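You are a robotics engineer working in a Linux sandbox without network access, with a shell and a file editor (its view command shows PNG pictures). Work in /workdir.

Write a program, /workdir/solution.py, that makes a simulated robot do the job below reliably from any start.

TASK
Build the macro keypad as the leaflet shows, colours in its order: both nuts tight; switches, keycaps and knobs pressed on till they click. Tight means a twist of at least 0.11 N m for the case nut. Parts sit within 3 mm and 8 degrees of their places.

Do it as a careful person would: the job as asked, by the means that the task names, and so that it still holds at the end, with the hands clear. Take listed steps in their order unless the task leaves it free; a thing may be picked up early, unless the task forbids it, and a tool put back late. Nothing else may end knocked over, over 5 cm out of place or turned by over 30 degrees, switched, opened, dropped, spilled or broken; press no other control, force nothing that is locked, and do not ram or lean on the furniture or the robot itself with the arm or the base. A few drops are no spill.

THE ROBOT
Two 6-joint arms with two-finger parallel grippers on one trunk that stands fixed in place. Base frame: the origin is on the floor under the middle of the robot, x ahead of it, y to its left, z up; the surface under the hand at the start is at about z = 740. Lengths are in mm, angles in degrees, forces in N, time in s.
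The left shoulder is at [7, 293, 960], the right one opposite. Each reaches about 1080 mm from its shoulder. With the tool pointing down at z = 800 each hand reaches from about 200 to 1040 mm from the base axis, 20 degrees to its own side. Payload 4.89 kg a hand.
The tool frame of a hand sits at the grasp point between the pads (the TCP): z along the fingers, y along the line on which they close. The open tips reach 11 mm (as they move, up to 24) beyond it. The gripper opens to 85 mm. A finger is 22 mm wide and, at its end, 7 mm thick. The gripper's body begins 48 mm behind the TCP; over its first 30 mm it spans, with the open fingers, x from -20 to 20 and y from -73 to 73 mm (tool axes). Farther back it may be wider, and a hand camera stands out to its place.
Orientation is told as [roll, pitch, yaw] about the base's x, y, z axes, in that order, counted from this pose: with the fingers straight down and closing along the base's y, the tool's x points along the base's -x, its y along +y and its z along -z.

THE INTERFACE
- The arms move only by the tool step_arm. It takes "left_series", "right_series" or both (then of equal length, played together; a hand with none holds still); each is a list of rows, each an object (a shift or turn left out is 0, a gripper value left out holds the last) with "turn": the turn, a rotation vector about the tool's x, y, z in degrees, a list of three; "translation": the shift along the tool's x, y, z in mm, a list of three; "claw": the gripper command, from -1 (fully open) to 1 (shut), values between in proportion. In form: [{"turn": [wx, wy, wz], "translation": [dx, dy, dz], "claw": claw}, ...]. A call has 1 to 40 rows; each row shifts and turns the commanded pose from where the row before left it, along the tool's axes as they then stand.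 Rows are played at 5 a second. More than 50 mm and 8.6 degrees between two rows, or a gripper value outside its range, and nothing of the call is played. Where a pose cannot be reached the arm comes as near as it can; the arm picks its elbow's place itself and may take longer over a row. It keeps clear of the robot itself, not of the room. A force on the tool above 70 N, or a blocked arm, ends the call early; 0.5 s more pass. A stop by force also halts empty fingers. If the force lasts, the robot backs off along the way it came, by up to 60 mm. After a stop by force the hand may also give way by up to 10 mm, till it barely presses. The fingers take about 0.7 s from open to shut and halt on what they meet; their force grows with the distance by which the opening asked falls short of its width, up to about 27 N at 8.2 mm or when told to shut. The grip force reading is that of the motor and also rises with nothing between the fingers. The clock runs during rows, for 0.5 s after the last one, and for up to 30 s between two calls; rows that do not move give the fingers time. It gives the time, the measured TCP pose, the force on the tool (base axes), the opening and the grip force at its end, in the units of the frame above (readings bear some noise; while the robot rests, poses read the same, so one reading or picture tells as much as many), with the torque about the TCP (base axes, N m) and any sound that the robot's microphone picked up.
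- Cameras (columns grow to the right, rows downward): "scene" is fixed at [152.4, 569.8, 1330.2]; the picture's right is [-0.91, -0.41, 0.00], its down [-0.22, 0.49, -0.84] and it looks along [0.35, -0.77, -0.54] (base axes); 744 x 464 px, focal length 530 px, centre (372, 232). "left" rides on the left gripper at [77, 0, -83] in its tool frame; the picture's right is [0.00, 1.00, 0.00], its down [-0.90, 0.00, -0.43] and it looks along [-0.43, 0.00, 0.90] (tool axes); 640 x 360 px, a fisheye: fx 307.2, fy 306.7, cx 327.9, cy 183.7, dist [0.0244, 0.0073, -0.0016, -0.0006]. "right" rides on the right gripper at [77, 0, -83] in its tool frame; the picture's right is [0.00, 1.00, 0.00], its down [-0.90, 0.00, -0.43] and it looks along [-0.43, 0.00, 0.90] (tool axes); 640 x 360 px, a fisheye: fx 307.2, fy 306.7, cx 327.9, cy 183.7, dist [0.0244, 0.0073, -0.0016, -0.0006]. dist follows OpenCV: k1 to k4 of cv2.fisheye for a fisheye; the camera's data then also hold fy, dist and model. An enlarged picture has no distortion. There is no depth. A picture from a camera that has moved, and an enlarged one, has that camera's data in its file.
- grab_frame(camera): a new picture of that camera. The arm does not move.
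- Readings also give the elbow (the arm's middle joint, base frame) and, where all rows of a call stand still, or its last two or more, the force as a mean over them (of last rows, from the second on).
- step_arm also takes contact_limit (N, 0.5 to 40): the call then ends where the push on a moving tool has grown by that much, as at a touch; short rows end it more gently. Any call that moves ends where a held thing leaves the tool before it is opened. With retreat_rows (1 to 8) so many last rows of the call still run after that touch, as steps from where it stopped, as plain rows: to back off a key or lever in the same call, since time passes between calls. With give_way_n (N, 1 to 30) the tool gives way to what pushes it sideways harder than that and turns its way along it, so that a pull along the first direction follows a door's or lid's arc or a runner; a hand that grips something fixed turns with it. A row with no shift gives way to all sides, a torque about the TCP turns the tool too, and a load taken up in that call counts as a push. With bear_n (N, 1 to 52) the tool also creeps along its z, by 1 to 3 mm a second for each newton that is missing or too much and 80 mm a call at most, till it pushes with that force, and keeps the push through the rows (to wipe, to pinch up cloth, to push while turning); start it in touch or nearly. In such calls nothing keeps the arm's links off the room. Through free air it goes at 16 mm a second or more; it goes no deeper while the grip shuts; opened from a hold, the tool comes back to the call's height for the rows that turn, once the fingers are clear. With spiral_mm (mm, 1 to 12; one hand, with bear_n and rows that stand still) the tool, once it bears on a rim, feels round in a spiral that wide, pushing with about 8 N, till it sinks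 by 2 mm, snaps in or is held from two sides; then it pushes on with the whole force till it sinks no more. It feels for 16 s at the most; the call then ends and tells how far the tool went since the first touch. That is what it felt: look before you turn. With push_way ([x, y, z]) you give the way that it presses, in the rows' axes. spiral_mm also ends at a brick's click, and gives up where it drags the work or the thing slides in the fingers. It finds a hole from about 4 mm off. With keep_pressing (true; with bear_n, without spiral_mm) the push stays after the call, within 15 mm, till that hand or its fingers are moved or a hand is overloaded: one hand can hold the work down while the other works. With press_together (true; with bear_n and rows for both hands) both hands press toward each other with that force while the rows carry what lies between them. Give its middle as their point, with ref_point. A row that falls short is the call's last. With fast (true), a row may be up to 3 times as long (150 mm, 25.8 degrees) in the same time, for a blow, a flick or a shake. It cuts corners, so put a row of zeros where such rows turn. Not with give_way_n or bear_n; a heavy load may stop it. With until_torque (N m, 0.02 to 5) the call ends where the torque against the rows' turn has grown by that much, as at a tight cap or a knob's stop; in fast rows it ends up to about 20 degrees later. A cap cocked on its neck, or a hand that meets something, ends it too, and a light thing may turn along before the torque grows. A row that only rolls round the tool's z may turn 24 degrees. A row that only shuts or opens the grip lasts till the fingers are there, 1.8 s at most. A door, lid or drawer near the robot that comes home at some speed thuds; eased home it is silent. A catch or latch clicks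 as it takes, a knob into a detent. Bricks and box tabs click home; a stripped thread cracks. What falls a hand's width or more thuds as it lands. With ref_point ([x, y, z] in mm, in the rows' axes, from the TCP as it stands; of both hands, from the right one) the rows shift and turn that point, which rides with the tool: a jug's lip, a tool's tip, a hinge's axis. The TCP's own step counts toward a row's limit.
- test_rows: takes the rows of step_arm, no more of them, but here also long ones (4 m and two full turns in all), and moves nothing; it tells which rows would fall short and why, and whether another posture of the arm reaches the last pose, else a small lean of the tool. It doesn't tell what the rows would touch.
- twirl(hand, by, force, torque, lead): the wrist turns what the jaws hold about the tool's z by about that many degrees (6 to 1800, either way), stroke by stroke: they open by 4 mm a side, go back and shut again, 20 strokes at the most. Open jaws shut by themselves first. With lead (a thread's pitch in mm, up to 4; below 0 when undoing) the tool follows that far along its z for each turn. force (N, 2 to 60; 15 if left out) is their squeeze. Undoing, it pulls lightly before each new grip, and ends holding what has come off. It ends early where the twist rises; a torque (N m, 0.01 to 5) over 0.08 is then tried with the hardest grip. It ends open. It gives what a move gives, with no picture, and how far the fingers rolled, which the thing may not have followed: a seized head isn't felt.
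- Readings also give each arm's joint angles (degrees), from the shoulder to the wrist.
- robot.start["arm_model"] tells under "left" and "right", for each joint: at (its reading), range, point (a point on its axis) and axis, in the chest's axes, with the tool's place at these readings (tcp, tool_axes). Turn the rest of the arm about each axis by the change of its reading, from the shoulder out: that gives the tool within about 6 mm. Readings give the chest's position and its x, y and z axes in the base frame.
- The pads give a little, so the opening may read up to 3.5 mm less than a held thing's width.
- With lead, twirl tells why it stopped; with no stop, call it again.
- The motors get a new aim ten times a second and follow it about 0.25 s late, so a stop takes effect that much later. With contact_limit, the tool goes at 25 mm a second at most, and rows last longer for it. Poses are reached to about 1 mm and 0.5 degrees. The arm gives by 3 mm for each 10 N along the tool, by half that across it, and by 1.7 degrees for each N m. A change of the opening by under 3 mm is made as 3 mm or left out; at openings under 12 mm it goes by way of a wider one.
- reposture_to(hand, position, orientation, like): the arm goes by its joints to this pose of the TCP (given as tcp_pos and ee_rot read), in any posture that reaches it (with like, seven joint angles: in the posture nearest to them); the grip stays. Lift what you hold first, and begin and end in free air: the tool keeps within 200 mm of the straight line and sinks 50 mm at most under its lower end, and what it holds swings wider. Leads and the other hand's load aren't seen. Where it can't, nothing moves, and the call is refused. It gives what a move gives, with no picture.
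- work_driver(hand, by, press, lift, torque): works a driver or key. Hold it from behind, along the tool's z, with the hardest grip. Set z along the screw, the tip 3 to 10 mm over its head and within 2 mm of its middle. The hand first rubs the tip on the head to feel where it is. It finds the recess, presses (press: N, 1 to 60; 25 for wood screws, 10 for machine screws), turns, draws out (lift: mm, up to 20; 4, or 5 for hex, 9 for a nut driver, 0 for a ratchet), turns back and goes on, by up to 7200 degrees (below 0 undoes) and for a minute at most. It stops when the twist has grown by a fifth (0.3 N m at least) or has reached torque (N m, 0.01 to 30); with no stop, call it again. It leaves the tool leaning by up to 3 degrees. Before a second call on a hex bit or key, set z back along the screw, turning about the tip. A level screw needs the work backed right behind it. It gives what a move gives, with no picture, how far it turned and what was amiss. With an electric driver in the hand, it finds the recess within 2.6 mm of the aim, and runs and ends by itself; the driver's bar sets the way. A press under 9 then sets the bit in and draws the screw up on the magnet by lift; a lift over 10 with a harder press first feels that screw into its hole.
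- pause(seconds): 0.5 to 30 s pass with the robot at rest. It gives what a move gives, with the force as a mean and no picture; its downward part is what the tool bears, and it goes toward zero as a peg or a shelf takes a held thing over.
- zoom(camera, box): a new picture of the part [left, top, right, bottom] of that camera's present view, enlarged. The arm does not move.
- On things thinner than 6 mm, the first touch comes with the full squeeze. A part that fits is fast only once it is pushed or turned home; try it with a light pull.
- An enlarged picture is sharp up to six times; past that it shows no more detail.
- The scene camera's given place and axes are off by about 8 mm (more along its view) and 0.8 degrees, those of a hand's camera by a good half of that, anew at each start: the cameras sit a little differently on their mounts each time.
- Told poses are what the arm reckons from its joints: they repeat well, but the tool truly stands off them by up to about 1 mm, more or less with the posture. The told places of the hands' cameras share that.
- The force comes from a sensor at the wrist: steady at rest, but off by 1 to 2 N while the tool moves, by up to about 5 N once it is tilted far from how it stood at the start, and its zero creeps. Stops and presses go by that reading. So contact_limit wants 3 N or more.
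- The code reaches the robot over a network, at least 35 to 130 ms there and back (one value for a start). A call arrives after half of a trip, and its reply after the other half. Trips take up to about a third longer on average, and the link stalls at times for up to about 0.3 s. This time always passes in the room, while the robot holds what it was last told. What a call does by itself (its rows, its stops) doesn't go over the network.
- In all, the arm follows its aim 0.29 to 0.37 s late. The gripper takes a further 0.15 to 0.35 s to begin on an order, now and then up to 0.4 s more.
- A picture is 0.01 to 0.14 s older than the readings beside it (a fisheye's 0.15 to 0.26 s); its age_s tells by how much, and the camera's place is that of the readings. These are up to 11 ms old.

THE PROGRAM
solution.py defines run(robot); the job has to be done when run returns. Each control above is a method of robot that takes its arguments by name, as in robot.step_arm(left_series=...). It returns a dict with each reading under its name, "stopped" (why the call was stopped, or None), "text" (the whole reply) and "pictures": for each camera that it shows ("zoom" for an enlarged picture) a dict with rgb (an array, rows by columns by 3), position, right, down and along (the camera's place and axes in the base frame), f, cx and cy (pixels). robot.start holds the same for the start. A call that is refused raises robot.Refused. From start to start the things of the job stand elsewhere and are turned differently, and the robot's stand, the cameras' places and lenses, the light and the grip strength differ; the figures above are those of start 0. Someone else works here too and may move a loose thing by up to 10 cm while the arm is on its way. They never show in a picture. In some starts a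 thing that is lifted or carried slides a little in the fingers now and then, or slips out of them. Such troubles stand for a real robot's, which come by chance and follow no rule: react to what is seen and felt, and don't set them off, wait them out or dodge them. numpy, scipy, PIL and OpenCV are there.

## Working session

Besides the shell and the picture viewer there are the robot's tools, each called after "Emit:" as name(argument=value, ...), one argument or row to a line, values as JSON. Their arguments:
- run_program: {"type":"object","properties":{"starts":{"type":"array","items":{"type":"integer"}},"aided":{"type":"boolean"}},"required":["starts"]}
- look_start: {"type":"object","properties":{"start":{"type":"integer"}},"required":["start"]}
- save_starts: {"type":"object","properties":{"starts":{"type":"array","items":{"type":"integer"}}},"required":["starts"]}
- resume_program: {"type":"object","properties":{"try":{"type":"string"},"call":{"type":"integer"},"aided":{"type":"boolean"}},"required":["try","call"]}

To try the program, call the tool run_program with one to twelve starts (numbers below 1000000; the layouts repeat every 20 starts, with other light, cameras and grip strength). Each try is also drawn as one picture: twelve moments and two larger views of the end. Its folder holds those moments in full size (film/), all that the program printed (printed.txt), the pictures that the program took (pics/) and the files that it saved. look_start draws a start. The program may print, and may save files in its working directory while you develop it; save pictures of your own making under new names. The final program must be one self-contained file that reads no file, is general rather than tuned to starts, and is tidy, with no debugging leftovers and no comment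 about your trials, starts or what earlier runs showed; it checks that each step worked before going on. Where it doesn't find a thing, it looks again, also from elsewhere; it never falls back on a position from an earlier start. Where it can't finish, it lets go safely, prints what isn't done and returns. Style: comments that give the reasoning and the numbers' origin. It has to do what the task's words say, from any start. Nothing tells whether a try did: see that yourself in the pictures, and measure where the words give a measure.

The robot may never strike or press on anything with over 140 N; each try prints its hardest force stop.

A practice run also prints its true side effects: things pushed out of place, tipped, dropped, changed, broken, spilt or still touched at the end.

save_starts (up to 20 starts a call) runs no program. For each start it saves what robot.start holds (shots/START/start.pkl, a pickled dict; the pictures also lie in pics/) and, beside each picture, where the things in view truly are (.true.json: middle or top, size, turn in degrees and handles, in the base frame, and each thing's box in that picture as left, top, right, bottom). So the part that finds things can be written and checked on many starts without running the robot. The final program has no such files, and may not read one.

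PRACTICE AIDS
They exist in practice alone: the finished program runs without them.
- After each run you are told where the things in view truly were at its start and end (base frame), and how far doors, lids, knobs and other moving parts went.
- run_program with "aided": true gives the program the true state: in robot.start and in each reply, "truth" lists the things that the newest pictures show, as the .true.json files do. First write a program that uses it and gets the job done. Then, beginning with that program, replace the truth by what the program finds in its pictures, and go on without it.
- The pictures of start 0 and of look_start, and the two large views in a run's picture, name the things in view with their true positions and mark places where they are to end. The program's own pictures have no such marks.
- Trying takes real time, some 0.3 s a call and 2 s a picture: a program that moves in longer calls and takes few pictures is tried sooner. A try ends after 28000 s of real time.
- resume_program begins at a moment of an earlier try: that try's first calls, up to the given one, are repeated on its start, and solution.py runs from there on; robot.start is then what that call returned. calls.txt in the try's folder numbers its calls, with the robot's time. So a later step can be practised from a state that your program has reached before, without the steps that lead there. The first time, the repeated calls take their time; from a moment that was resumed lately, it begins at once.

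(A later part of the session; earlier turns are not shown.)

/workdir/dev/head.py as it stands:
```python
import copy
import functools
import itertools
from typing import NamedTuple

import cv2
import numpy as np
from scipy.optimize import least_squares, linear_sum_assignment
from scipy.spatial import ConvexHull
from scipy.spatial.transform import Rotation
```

```bash
cd /workdir; cp -r src /tmp/src_050; for s in 113 118 119 120 121 122 128; do echo == $s; grep -E "TROUBLE|SHORT|final_check|NUDGE|FINISH" runs/050_start$s/log.txt | cut -c1-170 | awk '/final_check/{n++; next} {print} END{print n" final checks"}'; done; grep carry runs/050_start128/log.txt | cut -c1-200 | head -20; cat dev/build.py; cat dev/doc.py
```

```text
== 113
 final checks
== 118
   228 c119 TROUBLE the weight left the fingers [862.7  91.2 816.8] [ 419.9 -500.2 1049.3]
 final checks
== 119
   221 c116 TROUBLE the fingers closed to 0 mm at the weight
 final checks
== 120
 final checks
== 121
   922 c328 TROUBLE the fingers closed to 0 mm at the switch
 final checks
== 122
 final checks
== 128
   336 c195 TROUBLE the fingers closed to 0 mm at the nut
   874 c328 TROUBLE the switch left the fingers [599.2  69.1 832.4] [ 417.9 -499.7 1048.8]
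 final checks
   403 c228    carry [20, 20, 20, 20, 20, 20, 20, 32, 32, 38, 44, 50, 50, 60]
   587 c248    carry [20, 20, 20, 20, 20, 20, 38, 44, 50, 50, 60]
   772 c268    carry [32, 32, 38, 38, 38, 38, 44, 44, 44, 60]
   803 c287    carry [38, 38, 38, 38, 50, 50, 50, 50, 60]
   839 c307    carry [24, 24, 24, 24, 18, 36, 42, 48, 48, 48, 60]
   870 c326    carry [20, 20, 20, 20, 38, 38, 50, 56, 56, 56, 50, 50, 50, 50, 50, 60]
   954 c359    carry [47, 46, 39, 39, 39, 39, 40, 35, 36, 31, 27, 23, 20, 20]
   981 c372    carry [20, 26, 26, 38, 38, 38, 38, 38, 38, 44, 50, 50, 50, 50, 50, 50, 60]
  1018 c392    carry [12, 12, 12, 24, 24, 24, 18, 12, 18, 36, 42, 48, 48, 48, 60]
  1060 c412    carry [15, 19, 18, 17, 17, 17, 18, 14, 16, 18, 12]
  1084 c425    carry [18, 18, 18, 18, 18, 18, 36, 42, 48, 48, 48, 60]
  1115 c444    carry [18, 18, 18, 18, 18, 18, 18, 18, 18, 36, 42, 48, 48, 48, 60]
  1150 c464    carry [20, 26, 26, 26, 26, 32, 56, 56, 56, 56, 56, 50, 50, 50, 56, 56, 60]
  1181 c483    carry [12, 12, 12, 12, 24, 24, 24, 24, 12, 36, 36, 36, 42, 48, 48, 48, 60, 60, 60]
  1212 c502    carry [21, 21, 21, 21, 33, 39, 39, 39, 45, 45, 51, 51, 51, 51, 51, 57, 57, 60]
  1243 c521    carry [12, 12, 12, 12, 12, 12, 12, 12, 12, 36, 42, 48, 60, 60, 60]
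  1274 c540    carry [20, 20, 20, 20, 50, 56, 56, 56, 56, 50, 56, 56, 60]
  1304 c559    carry [20, 20, 20, 20, 20, 20, 38, 38, 56, 56, 56, 56, 56, 60]
  1343 c584    carry [20, 20, 20, 20, 20, 20, 20, 26, 38, 56, 56, 56, 56, 60]
"""build.py [final | resume RUN CALL]"""
import glob,sys,pickle,base64,os
os.chdir('/workdir')
s=(open('dev/doc.py').read() if os.path.exists('dev/doc.py') else '')+open('dev/head.py').read()+'\n\n'+'\n\n\n'.join(open(f).read().strip() for f in sorted(glob.glob('src/[1-9]*.py')))+'\n'
if sys.argv[1:2]==['exp']: s+=open(sys.argv[2]).read()
elif sys.argv[1:2]!=['final']:
    h=open('dev/hook.py').read()
    if sys.argv[1:2]==['resume']:
        def pl(x): return x.tolist() if hasattr(x,'tolist') else {k:pl(v) for k,v in x.items()} if isinstance(x,dict) else [pl(v) for v in x] if isinstance(x,(list,tuple)) else x
        D={}
        for run,c in zip(sys.argv[2::2],map(int,sys.argv[3::2])):
            t=[float(l.split()[0]) for l in open(f'runs/{run}/log.txt') if f' c{c} TAKE' in l][0]
            D[t]=(c,pl(pickle.load(open(f'runs/{run}/state{c:04d}.pkl','rb'))))
        h=h.replace('RESUME=None',f'RESUME={base64.b64encode(pickle.dumps(D))!r}')
    s+=h+os.environ.get('X','')+'\n'
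open('solution.py','w').write(s); compile(s,'solution.py','exec'); print(len(s.split('\n')),'lines')
"""Builds the macro keypad as its leaflet shows.

The steps are: weight and battery into their pockets, the circuit board, the switch plate, two
nuts, six switches, six keycaps in the order of colours read from the leaflet, and two knobs.

The fits have less than a millimetre of play, and the cameras are told up to 8 mm off. So both
hand cameras are first calibrated, on their own fingers and on the empty case. A survey from above
then finds every part by its known edges. Each part in turn is

  1. measured from close by, and first set upright or uncovered if it can't be taken as it lies,
  2. picked up, and measured again in the fingers together with the keypad, which is loose,
  3. lowered into its seat by feel, and pressed till it clicks or turned till it is tight,
  4. looked at once more, to check that it is home.

Any step that doesn't work raises Trouble. The hands are then emptied, the bench is surveyed again
from other places, and the part is taken up from wherever it now lies.
"""
```

View /workdir/runs/050_start128/film.png

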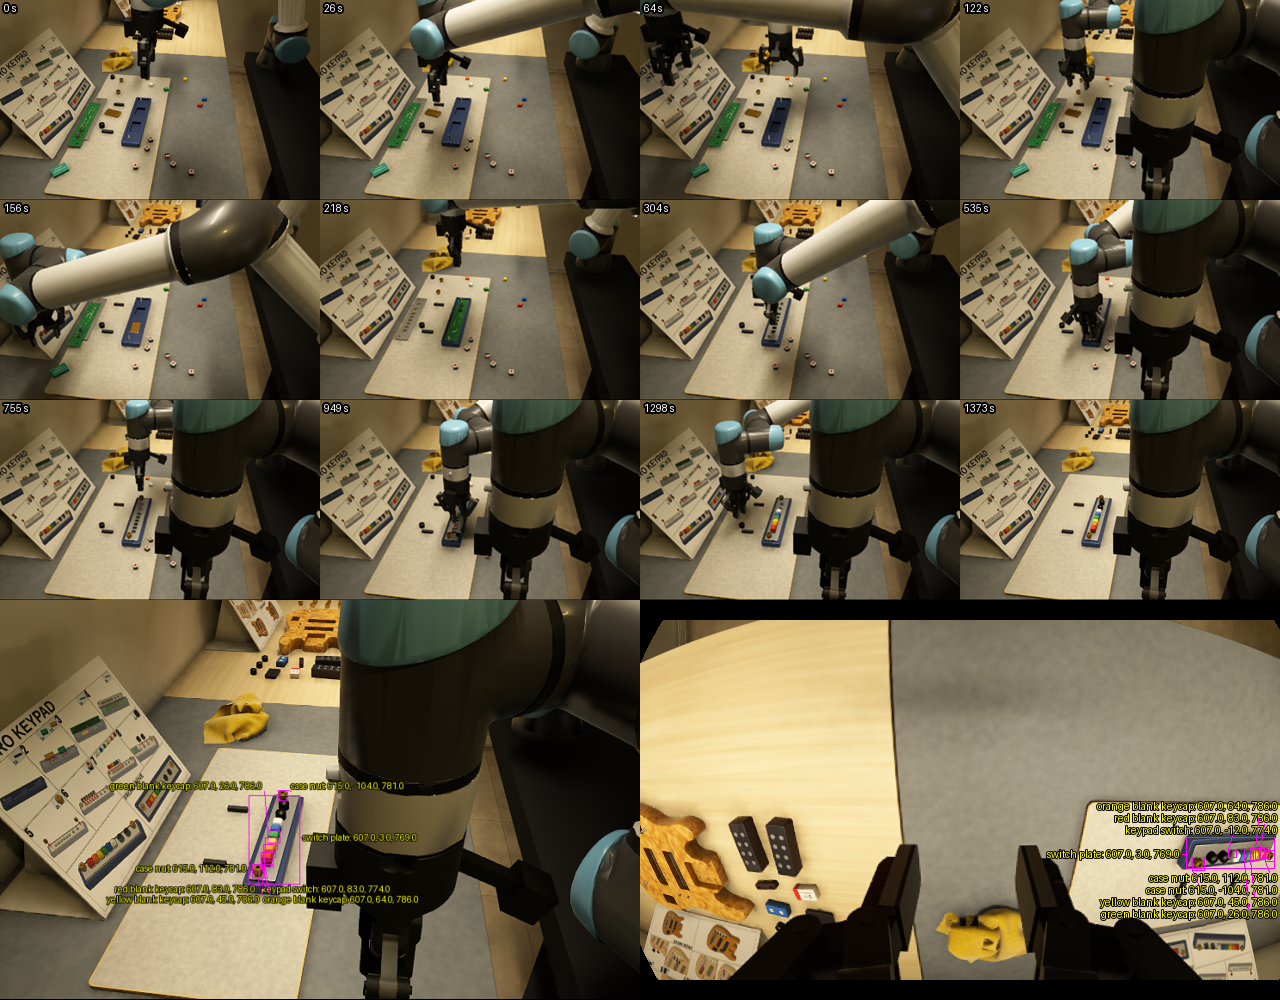

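```bash
cd /workdir; python dev/build.py final; awk 'length>120' solution.py | wc -l; sed -n 17,540p solution.py
```

```text
2201 lines
0
"""

import copy
import functools
import itertools
from typing import NamedTuple

import cv2
import numpy as np
from scipy.optimize import least_squares, linear_sum_assignment
from scipy.spatial import ConvexHull
from scipy.spatial.transform import Rotation


# ---------------------------------------------------------------------------------------------
# Geometry. Lengths in mm, angles in degrees.
# ---------------------------------------------------------------------------------------------

X, Y, Z = np.eye(3)
DOWN = np.diag([-1.0, 1.0, -1.0])  # the tool's axes at roll = pitch = yaw = 0


def unit(v):
    return v / (np.linalg.norm(v, axis=-1, keepdims=True) + 1e-12)


def turn(vector):
    """Rotation matrix of a rotation vector in degrees."""
    return Rotation.from_rotvec(vector, degrees=True).as_matrix()


def turn_vector(matrix):
    return Rotation.from_matrix(matrix).as_rotvec(degrees=True)


def angle(a, b):
    return float(np.degrees(np.arctan2(np.linalg.norm(np.cross(a, b)), a @ b)))


def turn_onto(a, b):
    """The shortest rotation that takes direction a to direction b."""
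    return turn(unit(np.cross(a, b)) * angle(a, b))


def wrap(degrees, period=360):
    return (degrees + period / 2) % period - period / 2


def cheapest(options, extra):
    """Of (cost, option) pairs the cheapest, once extra(option) is added to each, and its cost."""
    best, least = None, np.inf
    for cost, option in sorted(options, key=lambda pair: pair[0]):
        if cost >= least:
            break
        cost += extra(option)
        if cost < least:
            best, least = option, cost
    return best, least


class Pose:
    """A frame: its origin p, and its axes as the columns of R."""

    def __init__(self, p=(0, 0, 0), R=np.eye(3)):
        self.p, self.R = np.array(p, float), np.array(R, float)

    def __call__(self, points):
        return np.asarray(points, float) @ self.R.T + self.p

    def __mul__(self, other):
        return Pose(self(other.p), self.R @ other.R)

    def inverse(self):
        return Pose(-self.R.T @ self.p, self.R.T)

    def shifted(self, by):
        return Pose(self.p + by, self.R)

    def back(self, by):
        """Drawn back along its own z."""
        return self.shifted(-by * self.R[:, 2])

    def turned(self, rotation, about):
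        return Pose(about + rotation @ (self.p - about), rotation @ self.R)

    @property
    def tilt(self):
        return angle(self.R[:, 2], Z)

    @property
    def yaw(self):
        return float(np.degrees(np.arctan2(self.R[1, 0] - self.R[0, 1], self.R[0, 0] + self.R[1, 1])))


def rectangle(a, b, z, radius=0.05, at=(0, 0), corner_points=4):
    """Level outline with half sizes a and b and rounded corners."""
    quarter = np.repeat(np.arange(4), corner_points)
    t = np.radians(90 * quarter + np.tile(np.linspace(0, 90, corner_points), 4))
    x = (a - radius) * np.array([1, -1, -1, 1])[quarter] + radius * np.cos(t)
    y = (b - radius) * np.array([1, 1, -1, -1])[quarter] + radius * np.sin(t)
    return np.c_[at[0] + x, at[1] + y, np.full(len(t), z)]


def box(x, y, z):
    """All points with these coordinates."""
    return np.array(list(itertools.product(x, y, z)), float)


def circle(radius, z, at=(0, 0)):
    t = np.radians(np.arange(0, 360, 15))
    return np.c_[at[0] + radius * np.cos(t), at[1] + radius * np.sin(t), np.full(len(t), z)]


def block(a, b, bottom, top, bevel, radius=None, at=(0, 0)):
    radius = radius or bevel
    inner = max(radius - bevel, 0.05)
    return [rectangle(a - bevel, b - bevel, bottom, inner, at), rectangle(a, b, bottom + bevel, radius, at),
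            rectangle(a, b, top - bevel, radius, at), rectangle(a - bevel, b - bevel, top, inner, at)]


def rod(radius, bottom, top, at=(0, 0), bevel=0.0):
    return [circle(radius, bottom, at), circle(radius, top - bevel, at), circle(radius - bevel, top, at)]


def along(loop, step):
    """Evenly spaced points on a closed line, and the line's direction at each."""
    legs = np.roll(loop, -1, 0) - loop
    lengths = np.linalg.norm(legs, axis=1)
    ends = np.r_[0, np.cumsum(lengths)]
    count = max(8, int(ends[-1] / step))
    at = (np.arange(count) + 0.5) * ends[-1] / count
    k = np.searchsorted(ends, at) - 1
    return loop[k] + legs[k] * ((at - ends[k]) / lengths[k])[:, None], unit(legs[k])


class Shape:
    """A thing's form: convex solids, and marks (closed lines such as the rims of holes).

    The solids give the outlines. They also block fingers and sight, unless `walls` are given
    for that, as for a hollow thing.
    """

    def __init__(self, solids, marks=(), step=1.0, walls=None):
        self.step = step  # spacing of the points that are compared with a picture
        self.marks = list(marks)
        self.mark_points = [along(loop, step) for loop in marks]
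        self.solids = [np.vstack(solid) for solid in solids]
        self.walls = [np.vstack(wall) for wall in walls or solids]
        self.faces = [np.unique(ConvexHull(wall).equations.round(3), axis=0) for wall in self.walls]
        self.points = np.vstack(self.solids)
        self.middle = (self.points.min(0) + self.points.max(0)) / 2
        self.radius = np.linalg.norm(self.points - self.middle, axis=1).max()

    def cloud(self):
        """Points all over the surface: 3 mm apart on a small wall, 7 mm on a large one."""
        points = []
        for wall in self.walls:
            spacing = 3 if np.ptp(wall, axis=0).max() < 45 else 7
            lines = np.vstack([np.linspace(a, b, 2 + int(np.linalg.norm(b - a) / spacing))
                               for face in wall[ConvexHull(wall).simplices] for a, b in zip(face, np.roll(face, 1, 0))])
            lines = np.vstack([wall, lines])
            points.append(lines[np.unique(np.round(lines / spacing), axis=0, return_index=True)[1]])
        return np.vstack(points)

    def distance(self, pose, points, limit):
        """From the nearest of the points to the surface, up to a limit; negative inside."""
        points = pose.inverse()(points[np.linalg.norm(points - pose(self.middle), axis=1) < self.radius + abs(limit)])
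        for wall, f in zip(self.walls, self.faces) if len(points) else ():
            near = points[((points > wall.min(0) - limit) & (points < wall.max(0) + limit)).all(1)]
            limit = (near @ f[:, :3].T + f[:, 3]).max(1).min(initial=limit)
        return limit

    def hides(self, points, eye, grow=-0.15):
        """Which points can't be seen from the eye. Shrunk a little, it doesn't hide its own skin."""
        rays = unit(eye - points)
        hidden = np.zeros(len(points), bool)
        for wall, f in zip(self.walls, self.faces):
            middle = wall.mean(0)
            near = (np.linalg.norm(np.cross(middle - points, rays), axis=1)
                    < np.linalg.norm(wall - middle, axis=1).max() + 2) & ~hidden
            height = points[near] @ f[:, :3].T + f[:, 3] - grow
            slope = rays[near] @ f[:, :3].T
            cross = -height / np.where(np.abs(slope) < 1e-9, 1e-9, slope)
            enter = np.maximum(np.where(slope < 0, cross, 0).max(1), 0)
            hidden[near] = np.where(slope >= 0, cross, 1e9).min(1) - enter > 0.4
        return hidden

    def edges(self, pose, view):
        """Points on the outlines and marks that the shape turns to the view, and their directions."""
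        lines = list(self.mark_points)
        for solid in self.solids:
            outline = cv2.convexHull(view.project(pose(solid)).astype(np.float32), returnPoints=False)
            lines.append(along(solid[outline[:, 0]], self.step))
        points, directions = (np.vstack(column) for column in zip(*lines))
        seen = ~self.hides(points, pose.inverse()(view.camera.p))
        return pose(points[seen]), directions[seen] @ pose.R.T

    def resting(self, R, middle, floor):
        """The pose with these axes, its middle over the given point and its foot on the floor."""
        p = np.r_[middle[:2], 0] - R @ self.middle
        p[2] = floor - (self.points @ R[2]).min()
        return Pose(p, R)


# ---------------------------------------------------------------------------------------------
# Vision. A thing is found by laying its known edges over the edges in the pictures: `scan`
# tries all places and turns coarsely, `refine` then fits the pose to a fraction of a pixel.
# ---------------------------------------------------------------------------------------------

def sample(image, uv):
    return cv2.remap(image, uv[..., 0].astype(np.float32), uv[..., 1].astype(np.float32),
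                     cv2.INTER_LINEAR, borderMode=cv2.BORDER_REPLICATE)


class View:
    """A pinhole picture with its camera's pose, and the (shape, pose) pairs that block its sight."""

    def __init__(self, rgb, f, centre, camera, blockers=()):
        self.rgb, self.f, self.centre, self.camera = rgb, f, np.array(centre, float), camera
        self.blockers = list(blockers)
        self.tones = {}

    def project(self, points):
        q = (points - self.camera.p) @ self.camera.R
        return self.centre + self.f * q[..., :2] / np.maximum(q[..., 2:], 1)

    def ground(self, uv, z):
        """Where the rays through these pixels reach height z."""
        rays = np.insert((np.asarray(uv, float) - self.centre) / self.f, 2, 1, axis=-1) @ self.camera.R.T
        return self.camera.p + rays * (z - self.camera.p[2]) / rays[..., 2:]

    def scale(self, point):
        """Pixels per mm at a point."""
        return self.f / max(1.0, (point - self.camera.p) @ self.camera.R[:, 2])

    def shows(self, points):
        uv = self.project(points)
        seen = ((uv > 3) & (uv < np.array(self.rgb.shape[1::-1]) - 4)).all(1)
        for shape, pose in self.blockers:
            inverse = pose.inverse()
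            seen[seen] = ~shape.hides(inverse(points[seen]), inverse(self.camera.p), 0.4)
        return seen

    def tone(self, blur):
        """The root of the colours, which evens out the contrast of dark and bright edges."""
        blur = round(max(blur, 1.0) * 2) / 2
        tone = self.tones.pop(blur, None)
        if tone is None:
            tone = cv2.GaussianBlur(np.sqrt(self.rgb.astype(np.float32) + 4), (0, 0), blur)
        if len(self.tones) > 1:  # each takes 5 MB, so only the last two are kept
            del self.tones[next(iter(self.tones))]
        self.tones[blur] = tone
        return tone

    def behind(self, shape, pose):
        """The same view with one more thing that blocks it."""
        view = copy.copy(self)
        view.blockers = self.blockers + [(shape, pose)]
        return view

    def outline(self, points):
        return cv2.convexHull(np.round(np.clip(self.project(points), -1e4, 1e4)).astype(np.int32))

    def cover(self, shape, pose, grow=0.0):
        """The pixels that a shape covers, grown (or shrunk) by so many mm."""
        mask = np.zeros(self.rgb.shape[:2], np.uint8)
        for solid in shape.solids:
            cv2.fillConvexPoly(mask, self.outline(pose(solid)), 1)
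        size = 2 * min(40, round(abs(grow) * self.scale(pose(shape.middle)))) + 1
        return (cv2.dilate if grow > 0 else cv2.erode)(mask, np.ones((size, size), np.uint8)) > 0

    def normals(self, points, directions):
        uv = self.project(points)
        tangent = unit(self.project(points + 0.1 * directions) - uv)
        return uv, np.c_[tangent[:, 1], -tangent[:, 0]]


class Overhead(View):
    """Views redrawn as one picture with x to the right and y up, px pixels per mm at height z.

    A single view keeps its camera's place, so that upright sides still show as they did.
    `grain` holds each pixel's edge as strength * (cos, sin) of twice its direction.
    """

    def __init__(self, views, middle, half, z, px):
        width, height = np.round(2 * px * np.broadcast_to(half, 2)).astype(int)
        eye = views[0].camera.p if len(views) == 1 else np.r_[middle[:2], 2e4]
        centre = np.array([width, height]) / 2 + px * (eye[:2] - middle[:2]) * [1, -1]
        super().__init__(None, px * (eye[2] - z), centre, Pose(eye, np.diag([1, -1, -1])))
        self.z, self.px = z, px
        points = self.ground(np.stack(np.meshgrid(np.arange(width), np.arange(height)), -1), z)
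        total, weights = np.zeros((height, width, 5), np.float32), np.zeros((height, width), np.float32)
        for view in views:
            clear = np.pad(np.ones(np.array(view.rgb.shape[:2]) - 8, np.uint8), 4)
            for shape, pose in view.blockers:
                clear[view.cover(shape, pose, 1.5)] = 0
            uv = view.project(points)
            clear = sample(clear, uv)
            left, top, columns, rows = cv2.boundingRect(clear)
            if min(columns, rows) < 2:
                continue
            part = np.s_[top:top + rows, left:left + columns]
            tone = sample(view.tone(0.6 * view.scale(np.r_[middle[:2], z]) / px), uv[part])
            dy, dx = np.gradient(tone, axis=(0, 1))
            grain = np.stack([(dx * dx - dy * dy).sum(2), (2 * dx * dy).sum(2)], -1)
            grain /= np.linalg.norm(grain, axis=2, keepdims=True) + 0.03  # well above the noise
            weight = clear[part] * unit(view.camera.p - points[part])[..., 2] ** 30  # the steepest look wins
            total[part] += weight[..., None] * np.concatenate([tone ** 2 - 4, grain], -1)
            weights[part] += weight
        total /= weights[..., None] + 1e-30
        self.rgb, self.grain, self.clear = total[..., :3], total[..., 3:], weights > 0

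    def match(self, shape, pose, reach, paint=None):
        """How well the shape fits at each shift up to `reach` mm (one figure, or x and y).

        `paint` is a picture of how well each pixel's colour suits the shape, from 0 to 1.
        """
        uv, normal = self.normals(*shape.edges(pose, self))
        corner = np.floor(uv.min(0)).astype(int) - 4
        size = np.ceil(uv.max(0)).astype(int) + 5 - corner
        column, row = (np.round(uv).astype(int) - corner).T
        layers = self.grain if paint is None else np.dstack([self.grain, np.float32(paint)])
        pattern = np.zeros((size[1], size[0], layers.shape[2]), np.float32)
        np.add.at(pattern, (row, column, 0), (normal[:, 0] ** 2 - normal[:, 1] ** 2) / len(uv))
        np.add.at(pattern, (row, column, 1), 2 * normal[:, 0] * normal[:, 1] / len(uv))
        if paint is not None:  # the colour should be inside the outline, and a true hue not around it
            inside = cv2.fillConvexPoly(np.zeros(pattern.shape[:2]), cv2.convexHull(np.c_[column, row]), 1)
            around = cv2.dilate(inside, np.ones((7, 7))) - inside
            pattern[..., 2] = inside / inside.sum() - around / around.sum() * (shape.hue is not None)
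        margin = np.round(np.broadcast_to(reach, 2) * self.px).astype(int)
        window = cv2.warpAffine(layers, np.c_[np.eye(2), margin - corner], tuple(int(n) for n in size + 2 * margin))
        return cv2.matchTemplate(window, pattern, cv2.TM_CCORR)


def scan(shape, poses, tops, reach, paint=None):
    """Slides each of the poses over overhead pictures; gives (score, pose), the best first."""
    results = []
    for pose in poses:
        scores = np.mean([top.match(shape, pose, reach, paint) for top in tops], axis=0)
        _, score, _, where = cv2.minMaxLoc(scores)
        shift = (where - np.array(scores.shape[::-1]) // 2) * [1, -1] / tops[0].px
        results.append((score, pose.shifted(np.r_[shift, 0])))
    return sorted(results, key=lambda result: -result[0])


def peak_of(curves, index):
    """A parabola through each curve at its index: the top's offset, the height, and if it is a top."""
    a, b, c = (curves[np.arange(len(index)), index + k] for k in (-1, 0, 1))
    return np.clip((a - c) / (2 * (a - 2 * b + c) - 1e-9), -0.5, 0.5), b, (b >= a) & (b >= c)


def nearest_edges(view, points, directions, reach):
    """For each model point: how far off (mm) the picture's edge is, which way, and its strength."""
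    uv, normal = view.normals(points, directions)
    px = view.scale(points.mean(0))
    span = max(2.0, reach * px)
    step = max(0.5, span / 12)
    k = np.arange(-span - step, span + 1.5 * step, step)
    profile = sample(view.tone(max(0.1 * px, span / 8)), uv[:, None] + normal[:, None] * k[:, None])
    slope = np.linalg.norm(profile[:, 2:] - profile[:, :-2], axis=2) / (2 * step)
    peak = (slope[:, 1:-1] >= slope[:, :-2]) & (slope[:, 1:-1] > slope[:, 2:])
    merit = peak * np.sqrt(slope[:, 1:-1]) * np.exp(-(k[2:-2] / span) ** 2)
    best = np.argmax(merit, 1) + 1
    offset, height, _ = peak_of(slope, best)
    return (k[best + 1] + step * offset) / px, normal, height * px * (merit.max(1) > 0)


# How far a first guess may be off: x, y, z (mm) and turns about them (degrees).
FLAT = (10, 10, 0, 0, 0, 20)
FREE = (10, 10, 10, 20, 20, 20)


def edge_step(shape, pose, views, reach, effects, freedom, moved):
    """The step in some unknowns that lays a shape's edges on the pictures', and the share then met.

    effects(view, points, pull) gives how far each unknown moves each point across its edge, from
    how far shifts along x, y and z do. The unknowns have already `moved`, against their `freedom`.
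    """
    rows, step = [], np.zeros(len(moved))
    for view in views:
        points, directions = shape.edges(pose, view)
        seen = view.shows(points)
        if seen.sum() < 8:
            continue
        points = points[seen]
        offset, normal, strength = nearest_edges(view, points, directions[seen], reach)
        q, px = (points - view.camera.p) @ view.camera.R, view.scale(points.mean(0))
        pull = np.c_[normal, -(normal * q[:, :2]).sum(1) / q[:, 2]] @ view.camera.R.T * view.f / q[:, 2:] / px
        slack = np.full(len(points), max(0.25, 0.8 / px))
        rows.append(np.c_[effects(view, points, pull), offset, strength / (strength + 0.5), slack])
    if not rows:
        return step, 0.0
    rows = np.vstack(rows)
    J, (offset, trust, slack) = rows[:, :-3], rows[:, -3:].T
    prior = np.diag(1 / np.add(freedom, 1e-4) ** 2)
    for _ in range(5):
        # Neighbouring points err alike, so together they count as no more than 20.
        weight = trust / (1 + ((offset - J @ step) / (reach / 3)) ** 2) / slack ** 2 * min(1, 20 / len(rows))
        step = np.linalg.solve(J.T @ (weight[:, None] * J) + prior, J.T @ (weight * offset) - prior @ moved)
    return step, float(np.mean(trust * np.exp(-0.5 * ((offset - J @ step) / slack) ** 2)))


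def refine(shape, pose, views, freedom=FLAT, reaches=(2, 1.2, 0.7, 0.5), axes=np.eye(3)):
    """Fits a pose to the views. Gives it with the share of the shape's edges that were met."""
    def effects(view, points, pull):
        return np.c_[pull @ axes, np.radians(np.cross(points - pose(shape.middle), pull) @ axes)]

    moved, quality = np.zeros(6), 0.0
    for reach in reaches:
        step, quality = edge_step(shape, pose, views, reach, effects, freedom, moved)
        moved += step
        pose = pose.turned(turn(axes @ step[3:]), pose(shape.middle)).shifted(axes @ step[:3])
    return pose, quality


# ---------------------------------------------------------------------------------------------
# The things of the job. Sizes were measured in enlarged pictures. Each frame has its origin
# under the middle of the thing, z up and y along its length, as it stands in the keypad.
# ---------------------------------------------------------------------------------------------

TABLE_Z = 740.2
MAT_Z = 748.2

# Places in the case's frame. The studs stand off the middle line, so board and plate are keyed.
STUDS = [(8, 108), (8, -108)]
SHAFTS = [(0, -46), (0, -77)]
KEYS = [(0, 80 - 19.05 * k) for k in range(6)]  # the usual key pitch, from the end without knobs
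POCKETS = {"weight": (0, 45), "battery": (0, -45)}
POCKET_Z, BOARD_Z, PLATE_Z, RIM_Z, PLATE_TOP, STUD_TOP, SHAFT_TOP = 5.2, 15.4, 17.0, 20.3, 25.0, 33.2, 36.4

# Hues after white balance.
CAP_HUES = {"red": 3, "orange": 26, "yellow": 51, "green": 129, "blue": 221, "white": None}


class Kind(Shape):
    """A shape with what else is known of such things.

    period: the turn about z after which it is the same again (0 if it is round).
    tilts: the tilts at which it can lie still on a flat floor.
    """

    def __init__(self, name, solids, marks=(), step=1.0, walls=None, period=360, tilts=(0,), hue=None):
        super().__init__(solids, marks, step, walls)
        self.name, self.period, self.tilts, self.hue = name, period, tilts, hue
        self.flip = Pose(2 * self.middle * Z, turn(Y * 180))  # turns it over in its place


def pin(bottom, top, at=(0, 0)):
    """A stud or a shaft: 6 mm thick, with a chamfer."""
    return [circle(3, bottom, at), circle(3, top - 2, at), circle(2.1, top, at)]


STUD_RODS = [pin(BOARD_Z, STUD_TOP, at) for at in STUDS]
PINS = Kind("pins", STUD_RODS + [pin(PLATE_TOP, SHAFT_TOP, at) for at in SHAFTS])  # all that passes the plate
SHAFT = Kind("shaft", [pin(PLATE_TOP - 1, SHAFT_TOP)], [circle(2.1, SHAFT_TOP)], step=0.5)
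CASE = Kind("case", [[rectangle(27.6, 125.5, 0, 3), rectangle(30.7, 128.6, 18.6, 4.5),
                      rectangle(29.7, 127.6, RIM_Z, 4)]] + STUD_RODS,
            [rectangle(22.6, 120.6, RIM_Z), rectangle(15.5, 28.5, BOARD_Z, at=POCKETS["weight"]),
             rectangle(16.5, 23.5, BOARD_Z, at=POCKETS["battery"])], step=2, hue=222,
            walls=[block(27, 125, 0, BOARD_Z - 2.5, 1)] + STUD_RODS  # a low floor, so that the pockets show
            + [[rectangle(2.5, 125.5, 0, at=(25.1 * s, 0)), rectangle(4, 128, 20.2, at=(26.6 * s, 0))] for s in (1, -1)]
            + [[rectangle(27.6, 2.5, 0, at=(0, 123 * s)), rectangle(30, 4, 20.2, at=(0, 124.6 * s))] for s in (1, -1)])
BOARD = Kind("board", [block(22, 120, 0, 1.6, 0.1, 1.5)]
             + [rod(r, 1.6, top, at, 0.6) for at in SHAFTS for r, top in ((6, 8.6), (3, 20.6))],
             [circle(3.3, 1.6, at) for at in STUDS] + [rectangle(7, 7, 1.6, at=at) for at in KEYS],
             step=1.5, hue=136)
PLATE = Kind("plate", [block(22, 120, 0, 8, 0.5, 1.5)],
             [rectangle(21.75, 119.75, 7.85)] + [circle(3.3, 8, at) for at in STUDS]
             + [circle(7.1, 8, at) for at in SHAFTS] + [rectangle(7.05, 7.05, 8, at=at) for at in KEYS], step=1.5,
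             walls=[[box((7.05 * s, 22 * s), (-120, 120), (0, 8))] for s in (1, -1)]  # the last two key holes are open
             + [[box((-8, 8), ends, (0, 8))] for ends in ((-120, -22.3), (-8.2, -3.25), (10.85, 120))])
PLATE_HOLES = Kind("holes", [rod(1, 0, 8)], PLATE.marks[1:], step=1.5)
STUD_HOLES = Kind("holes", [rod(0.1, 0, 0.1)], [circle(3.3, z, at) for at in STUDS for z in (0, 8)], step=0.7)
WEIGHT = Kind("weight", [block(15, 28, 0, 10, 0.6)], [rectangle(14.7, 27.7, 9.8)], step=1.5, period=180, hue=44)
BATTERY = Kind("battery", [block(16, 23, 0, 10, 0.8)], [rectangle(15.6, 22.6, 9.7)], step=1.5, hue=165)
LABEL_ENDS = box(np.arange(2, 8, 0.3), np.r_[-17:-11.5:0.3, 12:17.3:0.3], [10])  # of the battery's longer line of print
CREASE = np.vstack([np.linspace((x - 12, -22.4, 10), (x + 12, 22.4, 10), 60) for x in (-0.5, 0.5)])
NUT = Kind("nut", [rod(6.8, 0, 6), [circle(8.5, 5.8), circle(8.9, 6.5), circle(8.9, 15.2), circle(8.2, 16)]],
           [circle(3.35, 16), circle(3.35, 0)], period=0, tilts=(0, 90, 180))
SWITCH = Kind("switch", [[rectangle(5.9, 5.9, 0)] + [rectangle(6.9, 6.9, z, 1, corner_points=2) for z in (1, 8)],
                         block(7.8, 7.8, 8, 9, 0.2, 0.8), block(7, 7, 8.4, 14, 0.6, 1.4),
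                         block(3.5, 3.5, 13.9, 14.1, 0.05), rod(2, 14, 18)],
              step=0.8, period=90, tilts=(0, 80, 100, 140))
SWITCH_COLOURS = [(30, 30, 30)] * 2 + [(200, 200, 200)] + [(170, 50, 50)] * 2  # of its solids
CAP = Kind("cap", [[rectangle(9, 9, 0, 1.4), rectangle(9, 9, 6, 1.6), rectangle(7, 7, 12, 1.7)]],
           [rectangle(3.3, 3.3, 0, 0.5), rectangle(9, 9, 0, 1.4), rectangle(7, 7, 12, 1.7)],
           period=90, tilts=(0, 90, 108, 180))
KNOB = Kind("knob", [[circle(9.7, 0), circle(9.75, 14), circle(7.5, 16.3), circle(4.5, 18.1), circle(1, 18.9)]],
            [circle(3.7, 0), circle(9.7, 0), circle(9.75, 14)], period=0, tilts=(0, 90, 180))
MAT = Kind("mat", [block(144, 329, 0, 8, 0.5, 8)], step=6, period=180)
# The leaflet leans back by 30 degrees from its foot, which lies on the frame's y axis.
LEAFLET = Kind("leaflet", [[rectangle(150, 210, 0, at=(150, 0)), rectangle(2, 210, 260, at=(152, 0))]], step=4)
SMALL = (NUT, SWITCH, CAP, KNOB)


class Thing:
    def __init__(self, kind, pose, colour=None):
        self.kind, self.pose, self.colour = kind, pose, colour

    @property
    def middle(self):
        return self.pose(self.kind.middle)

    def __str__(self):
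        return f"{self.colour} cap" if self.colour else self.kind.name


def combined(things):
    """One shape, in the frame of the first thing, for things that are put together."""
    frame = things[0].pose.inverse()
    solids, marks, walls = ([(frame * thing.pose)(points) for thing in things for points in getattr(thing.kind, part)]
                            for part in ("solids", "marks", "walls"))
    return Kind("keypad", [[solid] for solid in solids], marks, 1.5, [[wall] for wall in walls], hue=CASE.hue)


class Trouble(Exception):
    """A step didn't work; the text says what was seen or felt."""


# ---------------------------------------------------------------------------------------------
# Finding and telling apart the things in pictures.
# ---------------------------------------------------------------------------------------------
```

```bash
cd /workdir; cat src/35_finding.py
```

```text
# ---------------------------------------------------------------------------------------------
# Finding and telling apart the things in pictures.
# ---------------------------------------------------------------------------------------------

def hsv(rgb):
    """Hue in degrees, saturation from 0 to 1 and brightness of each pixel."""
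    pixels = cv2.cvtColor(np.float32(rgb).reshape(1, -1, 3), cv2.COLOR_RGB2HSV)
    return np.moveaxis(pixels.reshape(np.shape(rgb)), -1, 0)


def coloured(rgb, least):
    """Pixels with at least that saturation.

    The warm light turns shadows brown, and the white balance turns glare pale blue: neither counts.
    """
    hue, saturation, value = hsv(rgb)
    brown = (np.abs(wrap(hue - 28)) < 25) & (saturation < 0.55) & (saturation * value < 40)
    return (saturation > least) & ~brown & (value * (1 - saturation) < 200)


def paint_of(kind, rgb):
    """How well each pixel's colour suits a kind, from 0 to 1."""
    if kind is PLATE:  # it mirrors any shade of grey, but has nearly the same edges as the green board in the blue case
        return 1 - paint_of(BOARD, rgb) - paint_of(CASE, rgb) * coloured(rgb, 0.24)
    if kind.hue is None:
        return None
    hue, _, value = hsv(rgb)
    match = np.exp(-(wrap(hue - kind.hue) / 22) ** 2) * coloured(rgb, 0.14)
    return np.maximum(match, value > 225) if kind is WEIGHT else match  # polished brass may glare white


def pixels_of(kind, pose, views, around=False):
    """The colours in which the views show a thing, or the ground around it."""
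    colours = [np.zeros((1, 3))]
    for view in views:
        mask = view.cover(kind, pose, 7) & ~view.cover(kind, pose, 2) if around else view.cover(kind, pose, -1)
        for shape, place in view.blockers if mask.any() else ():
            mask &= ~view.cover(shape, place)
        colours.append(view.rgb[mask])
    return np.vstack(colours)


def find_large(kind, views, middle, floor, reach, yaws=None, freedom=FLAT):
    """The best fit of a large, roughly level thing within reach of a point, and its quality."""
    long = kind.radius > 100
    z = floor + (0 if kind is LEAFLET else kind.solids[0][:, 2].max())
    top = Overhead(views, middle, np.add(reach, min(kind.radius, 130)), z, 0.4 if long else 0.7)
    ends = (0, 180) if yaws is None and long else (0,)
    if yaws is None:
        yaws = np.arange(0, 180, 2.5 if long else 6)  # steps of about 3 mm at the thing's ends
    poses = [Pose([*middle[:2], floor], turn(Z * yaw)) for yaw in yaws]
    rough = scan(kind, poses, [top], reach, paint_of(kind, top.rgb))[0][1]
    # Seen from straight above a thing has no sides, so the true views have the last word.
    views = [view for view in views if view.shows(kind.edges(rough, view)[0]).mean() > 0.15]
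    tops = [Overhead([view], rough.p, kind.radius + 15, z, 0.7) for view in views]
    fits = [(rough, 0.0)]
    for end in ends if views else ():
        poses = [rough * Pose(R=turn(Z * (end + step * 120 / kind.radius))) for step in (-1, 0, 1)]
        fits.append(refine(kind, scan(kind, poses, tops, 12)[0][1], views, freedom, (3, 2, 1.5, 1)))
    return max(fits, key=lambda fit: fit[1])


def find_holes(views, middle, reach):
    """A first guess at the plate, whose outline is too like the edges of mat and case for a wide search."""
    top = Overhead(views, middle, np.add(reach, 60), middle[2] + 8, 0.7)
    poses = [Pose(middle, turn(Z * yaw)) for yaw in range(0, 360, 4)]
    return scan(PLATE_HOLES, poses, [top], reach, paint_of(PLATE, top.rgb))[0][1]


def propped_poses(kind, level):
    """Poses over a level one, for a large part that lies on something, leans on it or stands on edge."""
    slants = range(-48, 49, 12)
    if kind.radius > 100:  # with one end on a shaft, it rises by 8 degrees
        turns = list(itertools.product((0, 180), slants, (0, -4, 4)))
    else:
        turns = [(0, slant, 0) for slant in slants] + [(0, 0, slant) for slant in slants if slant]
    for end, roll, pitch in turns + list(itertools.product((0, 180), (-90, -68, 68, 90), [0])):
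        R = level.R @ turn(Z * end) @ turn(Y * roll) @ turn(X * pitch)
        for foot in range(0, 41 if abs(roll) < 50 else 9, 8):
            yield kind.resting(R, level(kind.middle), TABLE_Z + foot)


def edges_met(shape, pose, views):
    """The share of a shape's edges that the views show right where a pose has them."""
    return refine(shape, pose, views, (0.5, 0.5, 0, 0, 0, 0.2), (1,))[1]


def looks_right(kind, pose, views, least=0.38):
    """Whether a large part shows its colour, for other things' edges may pass for its outline."""
    inside, around = (paint_of(kind, pixels_of(kind, pose, views, around)).mean() for around in (False, True))
    if kind is PLATE:  # a sixth of it is holes
        return inside > 0.5 and edges_met(PLATE_HOLES, pose, views) > 0.25
    return inside > max(least, around + 0.25)


def right_way_up(kind, pose, views):
    """Turns a fitted pose to agree with what the outline doesn't tell, for a part that fell may lie on its back.

    The plate's stud holes lie to one side. The battery has its label on top and, as in the
    leaflet, the longer line on the far side. The weight's underside shows a slanting crease.
    """
    def detail(points, mirror):
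        shades = [[sample(view.tone(1), view.project(pose((points + [0.8 * k, -0.5 * k, 0]) * [mirror, 1, 1]))[:, None])
                   for k in (-1, 0, 1)] for view in views if unit(pose.inverse()(view.camera.p))[2] > 0.2]
        return sum(np.abs(a - 2 * b + c).mean() for a, b, c in shades)

    if kind is BOARD:
        return pose
    if kind is PLATE:
        up, down = (edges_met(STUD_HOLES, way, views) for way in (pose, pose * kind.flip))
        return pose * kind.flip if down > up + 0.05 else pose
    if sum(unit(pose.inverse()(view.camera.p))[2] for view in views) < 0:
        pose = pose * kind.flip  # on edge, it shows its other face
    # Print or a crease gives 5 times the detail of its mirror image or more.
    here, mirrored = (detail(LABEL_ENDS if kind is BATTERY else CREASE, mirror) for mirror in (1, -1))
    if here > 3 * mirrored:
        return pose if kind is BATTERY else pose * kind.flip
    if kind is BATTERY:
        return pose * (Pose(R=turn(Z * 180)) if mirrored > 3 * here else kind.flip)
    return pose


def fit_large(kind, pose, views, floors):
    """How a large part lies near a pose, flat or propped up, and the quality (0 if it isn't that part)."""
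    views = [view for view in views if view.shows(kind.edges(pose, view)[0]).mean() > 0.15]
    if not views:
        return pose, 0.0
    if pose.tilt > 90 and kind is not BOARD:
        pose = pose * kind.flip
    reaches = (3, 2, 1.2, 0.7, 0.5)
    fits = [refine(kind, find_large(kind, views, pose(kind.middle), floor, 15)[0], views, FLAT, reaches)
            for floor in floors]
    level = Pose(pose(kind.middle) - kind.middle, turn(Z * pose.yaw))
    tops = [Overhead([view], pose.p, kind.radius + 15, pose(kind.middle)[2], 0.7) for view in views]
    for start in [pose] + [start for _, start in scan(kind, propped_poses(kind, level), tops, 20)[:4]]:
        propped, quality = refine(kind, start, views, FREE, (5,) + reaches)
        flat = propped.tilt < 3 and np.abs(propped.p[2] - floors).min() < 3  # within what views can tell
        sunk = propped(kind.middle)[2] < min(floors) + kind.middle[2] - 1.5
        if not (flat or sunk):
            fits.append((propped, quality - 0.1))  # more freedom always fits better
    fits.sort(key=lambda fit: -fit[1])
    pose, quality = next((fit for fit in fits if looks_right(kind, fit[0], views)), (pose, 0.0))
    return right_way_up(kind, pose, views), quality


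def fit_keypad(shape, pose, views, near):
    """The keypad's pose near a point, and the quality. Its many parallel edges want a scan first."""
    tops = [Overhead([view], near, 90, pose.p[2] + PLATE_TOP, 2.0) for view in views]
    return max((refine(shape, start, views, FLAT, reaches) for start in (pose, scan(shape, [pose], tops, 6)[0][1])
                for reaches in ((0.7, 0.5, 0.5), (1.5, 1, 0.7, 0.5))), key=lambda fit: fit[1])


def small_spots(top):
    """Where edges close round something of about 18 mm across, the clearest first."""
    y, x = np.mgrid[-16:17, -16:17] / top.px
    r = np.hypot(x, y) + 1e-9
    ring = np.exp(-((r - 9) / 3.5) ** 2)
    ring /= ring.sum() * r ** 2
    score = (cv2.filter2D(top.grain[..., 0], -1, ring * (x * x - y * y))
             + cv2.filter2D(top.grain[..., 1], -1, ring * 2 * x * y))
    # A whole outline scores 0.4 to 0.9, a dark one on the dark bench 0.3, and a straight edge 0.2.
    rows, columns = np.nonzero((score > 0.25) & (score == cv2.dilate(score, np.ones((25, 25)))) & top.clear)
    order = np.argsort(-score[rows, columns])
    return top.ground(np.c_[columns, rows][order], top.z)


def likely_kinds(top, spot):
    """The small kinds that the colours at a spot allow, each with a bonus for its score."""
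    rows, columns = np.indices(top.clear.shape)
    u, v = top.project(spot)
    distance = np.where(top.clear, np.hypot(columns - u, rows - v) / top.px, 99)
    inner, outer = distance < 6.5, (distance > 14) & (distance < 22)
    if inner.sum() < 20 or outer.sum() < 20:
        return {}
    hue, saturation, value = hsv(top.rgb)
    around = np.median(value[outer])
    vivid = (saturation > 0.3) & (value > 0.3 * around)
    darkest, middle, brightest = np.percentile(value[inner], [5, 50, 95])
    red = (vivid & (np.abs(wrap(hue)) < 14))[distance < 10].mean()
    if 0.008 < red < 0.4:  # the red stem is a small part of a switch
        return {SWITCH: 0.2}
    if middle < 0.4 * around:
        return {KNOB: 0, SWITCH: -0.2}
    if middle < 0.8 * around and darkest < 0.25 * around and vivid[inner].mean() < 0.3:  # a knob's flat end shines
        return {KNOB: -0.1, NUT: 0, SWITCH: -0.2}
    even = 0.5 * (darkest / brightest - 0.55)  # a cap is of one shade; a nut has a bore and gleams
    if vivid[inner].mean() < 0.6:
        dull = 0.3 * (middle < 1.03 * np.percentile(value[outer], 80))  # the white cap outshines the mat
        return {CAP: even - dull, NUT: -even, SWITCH: -0.2 - even}
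    tint = np.median(hue[inner])
    spread = 0.6 * (coloured(top.rgb, 0.3) & (np.abs(wrap(hue - tint)) < 15))[outer].mean()  # as on a rag or the board
    return {CAP: even - spread, NUT: -even - spread} if 20 < tint < 65 else {CAP: 0.1 - spread}


def colour_name(rgb):
    if not coloured(rgb, 0.25):
        return "white"
    return min((name for name in CAP_HUES if name != "white"), key=lambda name: abs(wrap(hsv(rgb)[0] - CAP_HUES[name])))


def cap_colour(pose, views):
    """As it shows in the best light, for the hand's shadow falls on it in some views."""
    return colour_name(max((np.median(pixels_of(CAP, pose, [view]), axis=0) for view in views), key=sum))


def leaflet_colours(leaflet, view):
    """The caps' colours in the leaflet's picture "from above", from the end without knobs.

    It is at the sheet's lower right, with the knobs 22 mm apart and the keys 13.8 mm apart.
    """
    up, right = np.mgrid[30:61, 0:181]
    sheet = leaflet(np.stack([0.5 * up, -right, 0.866 * up], -1))
    picture = cv2.blur(sample(view.rgb, view.project(sheet)), (7, 7))
    value = picture.max(2)
    column, row = cv2.minMaxLoc(value[5:-5, 118:148] + value[5:-5, 140:170])[2]  # where both knobs are black
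    return [colour_name(picture[5 + row, round(118 + column - 91.5 + 13.8 * k)]) for k in range(6)]


def lying_poses(kind, spot, floor):
    """For each way in which a small part can lie flat: its poses, ten degrees of turn apart."""
    for tilt in kind.tilts:
        period = kind.period if tilt in (0, 180) else 360
        yield [kind.resting(turn(Z * yaw) @ turn(Y * tilt), spot, floor) for yaw in range(0, period or 1, 10)]


def leaning_poses(kind, spot, floors):
    """For each of a few slants: the poses of a small part that leans on something."""
    floors = floors if len(floors) > 2 else [min(floors)]  # at the mat's edge its foot is on the table
    for tilt in (22, 45, 65, 120, 140, 160):
        yield [kind.resting(turn(Z * way) @ turn(Y * tilt) @ turn(Z * spin), spot, floor)
               for way in range(0, 360, 30) for spin in range(0, kind.period or 1, 22) for floor in floors]


def switch_colours_met(pose, views):
    """How well a switch's black, white and red are met, up to 1. Its edges alone are ambiguous."""
    scores = []
    for view in views:
        eye = pose.inverse()(view.camera.p)
        drawn = np.zeros(view.rgb.shape, np.uint8)
        layers = zip(SWITCH.solids, SWITCH_COLOURS)
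        for solid, colour in sorted(layers, key=lambda layer: -abs(layer[0][:, 2].mean() - eye[2])):  # far ones first
            cv2.fillConvexPoly(drawn, view.outline(pose(solid)), colour)
        a, b = (np.append(np.sqrt(np.float32(image[drawn[..., 0] > 0])), 0) for image in (drawn, view.rgb))
        scores.append(unit(a - a.mean()) @ unit(b - b.mean()))
    return np.mean(scores)


def knob_end_missed(pose, views):
    """How far the views speak against the end that a knob turns to them, up to 1.

    Black as it is, its bore is 3 to 10 times darker than the face around it, while the dome gleams.
    """
    doubts = []
    for view in views:
        dome = unit(pose.inverse()(view.camera.p))[2]
        rings = (pose(np.vstack([circle(r, 16 * (dome > 0)) for r in radii])) for radii in ((5.5, 7), (1.5, 2.7)))
        face, bore = (np.percentile(sample(view.rgb, view.project(ring)[:, None]).mean(2), 25) + 1 for ring in rings)
        doubts.append(dome ** 3 * np.clip(np.log(face / bore / 1.8), -1, 1))
    return max(0, np.mean(doubts))


def fit_small(kind, views, spot, floors, closely=False):
    """How a small part lies at a spot, and a score (1.2 to 1.8 if it is there).

    Only close views from two sides can show that it leans.
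    """
    def fit(start, freedom, reaches):
        pose, quality = refine(kind, start, views, freedom, reaches)
        if kind is SWITCH:
            quality += switch_colours_met(pose, views) - 0.7
        elif kind is KNOB:
            quality -= 0.5 * knob_end_missed(pose, views)
        return pose, scan(kind, [pose], tops, 0)[0][0] + quality

    tops = [Overhead([view], spot, 30, spot[2], 2.0 if closely else 1.5) for view in views]
    reaches = (1.5, 1, 0.7, 0.5) if closely else (1.5, 1)
    fits = [fit(scan(kind, poses, tops, 7)[0][1], FLAT, reaches)
            for floor in floors for poses in lying_poses(kind, spot, floor)]
    fits = [(pose, score - 0.06 * (pose.tilt > 1)) for pose, score in fits]  # most parts stand upright
    if closely:
        rough = [scan(kind, poses, tops, 6)[0] for poses in leaning_poses(kind, spot, floors)]
        for start, _ in sorted(fits, key=lambda fit: -fit[1])[:2] + [(pose, 0) for _, pose in rough]:
            pose, score = fit(start, FREE, (3, 2) + reaches)
            foot = pose(kind.points)[:, 2].min()
            floor = min(floors, key=lambda z: abs(z - foot))
            flat = min(kind.tilts, key=lambda tilt: abs(tilt - pose.tilt))
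            if abs(flat - pose.tilt) < 9 and abs(foot - floor) < 3:  # within what two views can tell
                R = turn(unit(np.cross(Z, pose.R[:, 2])) * (flat - pose.tilt)) @ pose.R
                pose = refine(kind, kind.resting(R, pose(kind.middle), floor), views, FLAT, reaches)[0]
            # More freedom always fits better, and a part rarely floats.
            fits.append((pose, score - 0.12 - min(0.2, 0.03 * max(0, abs(foot - floor) - 1.5))))
    return max(fits, key=lambda fit: fit[1])
```

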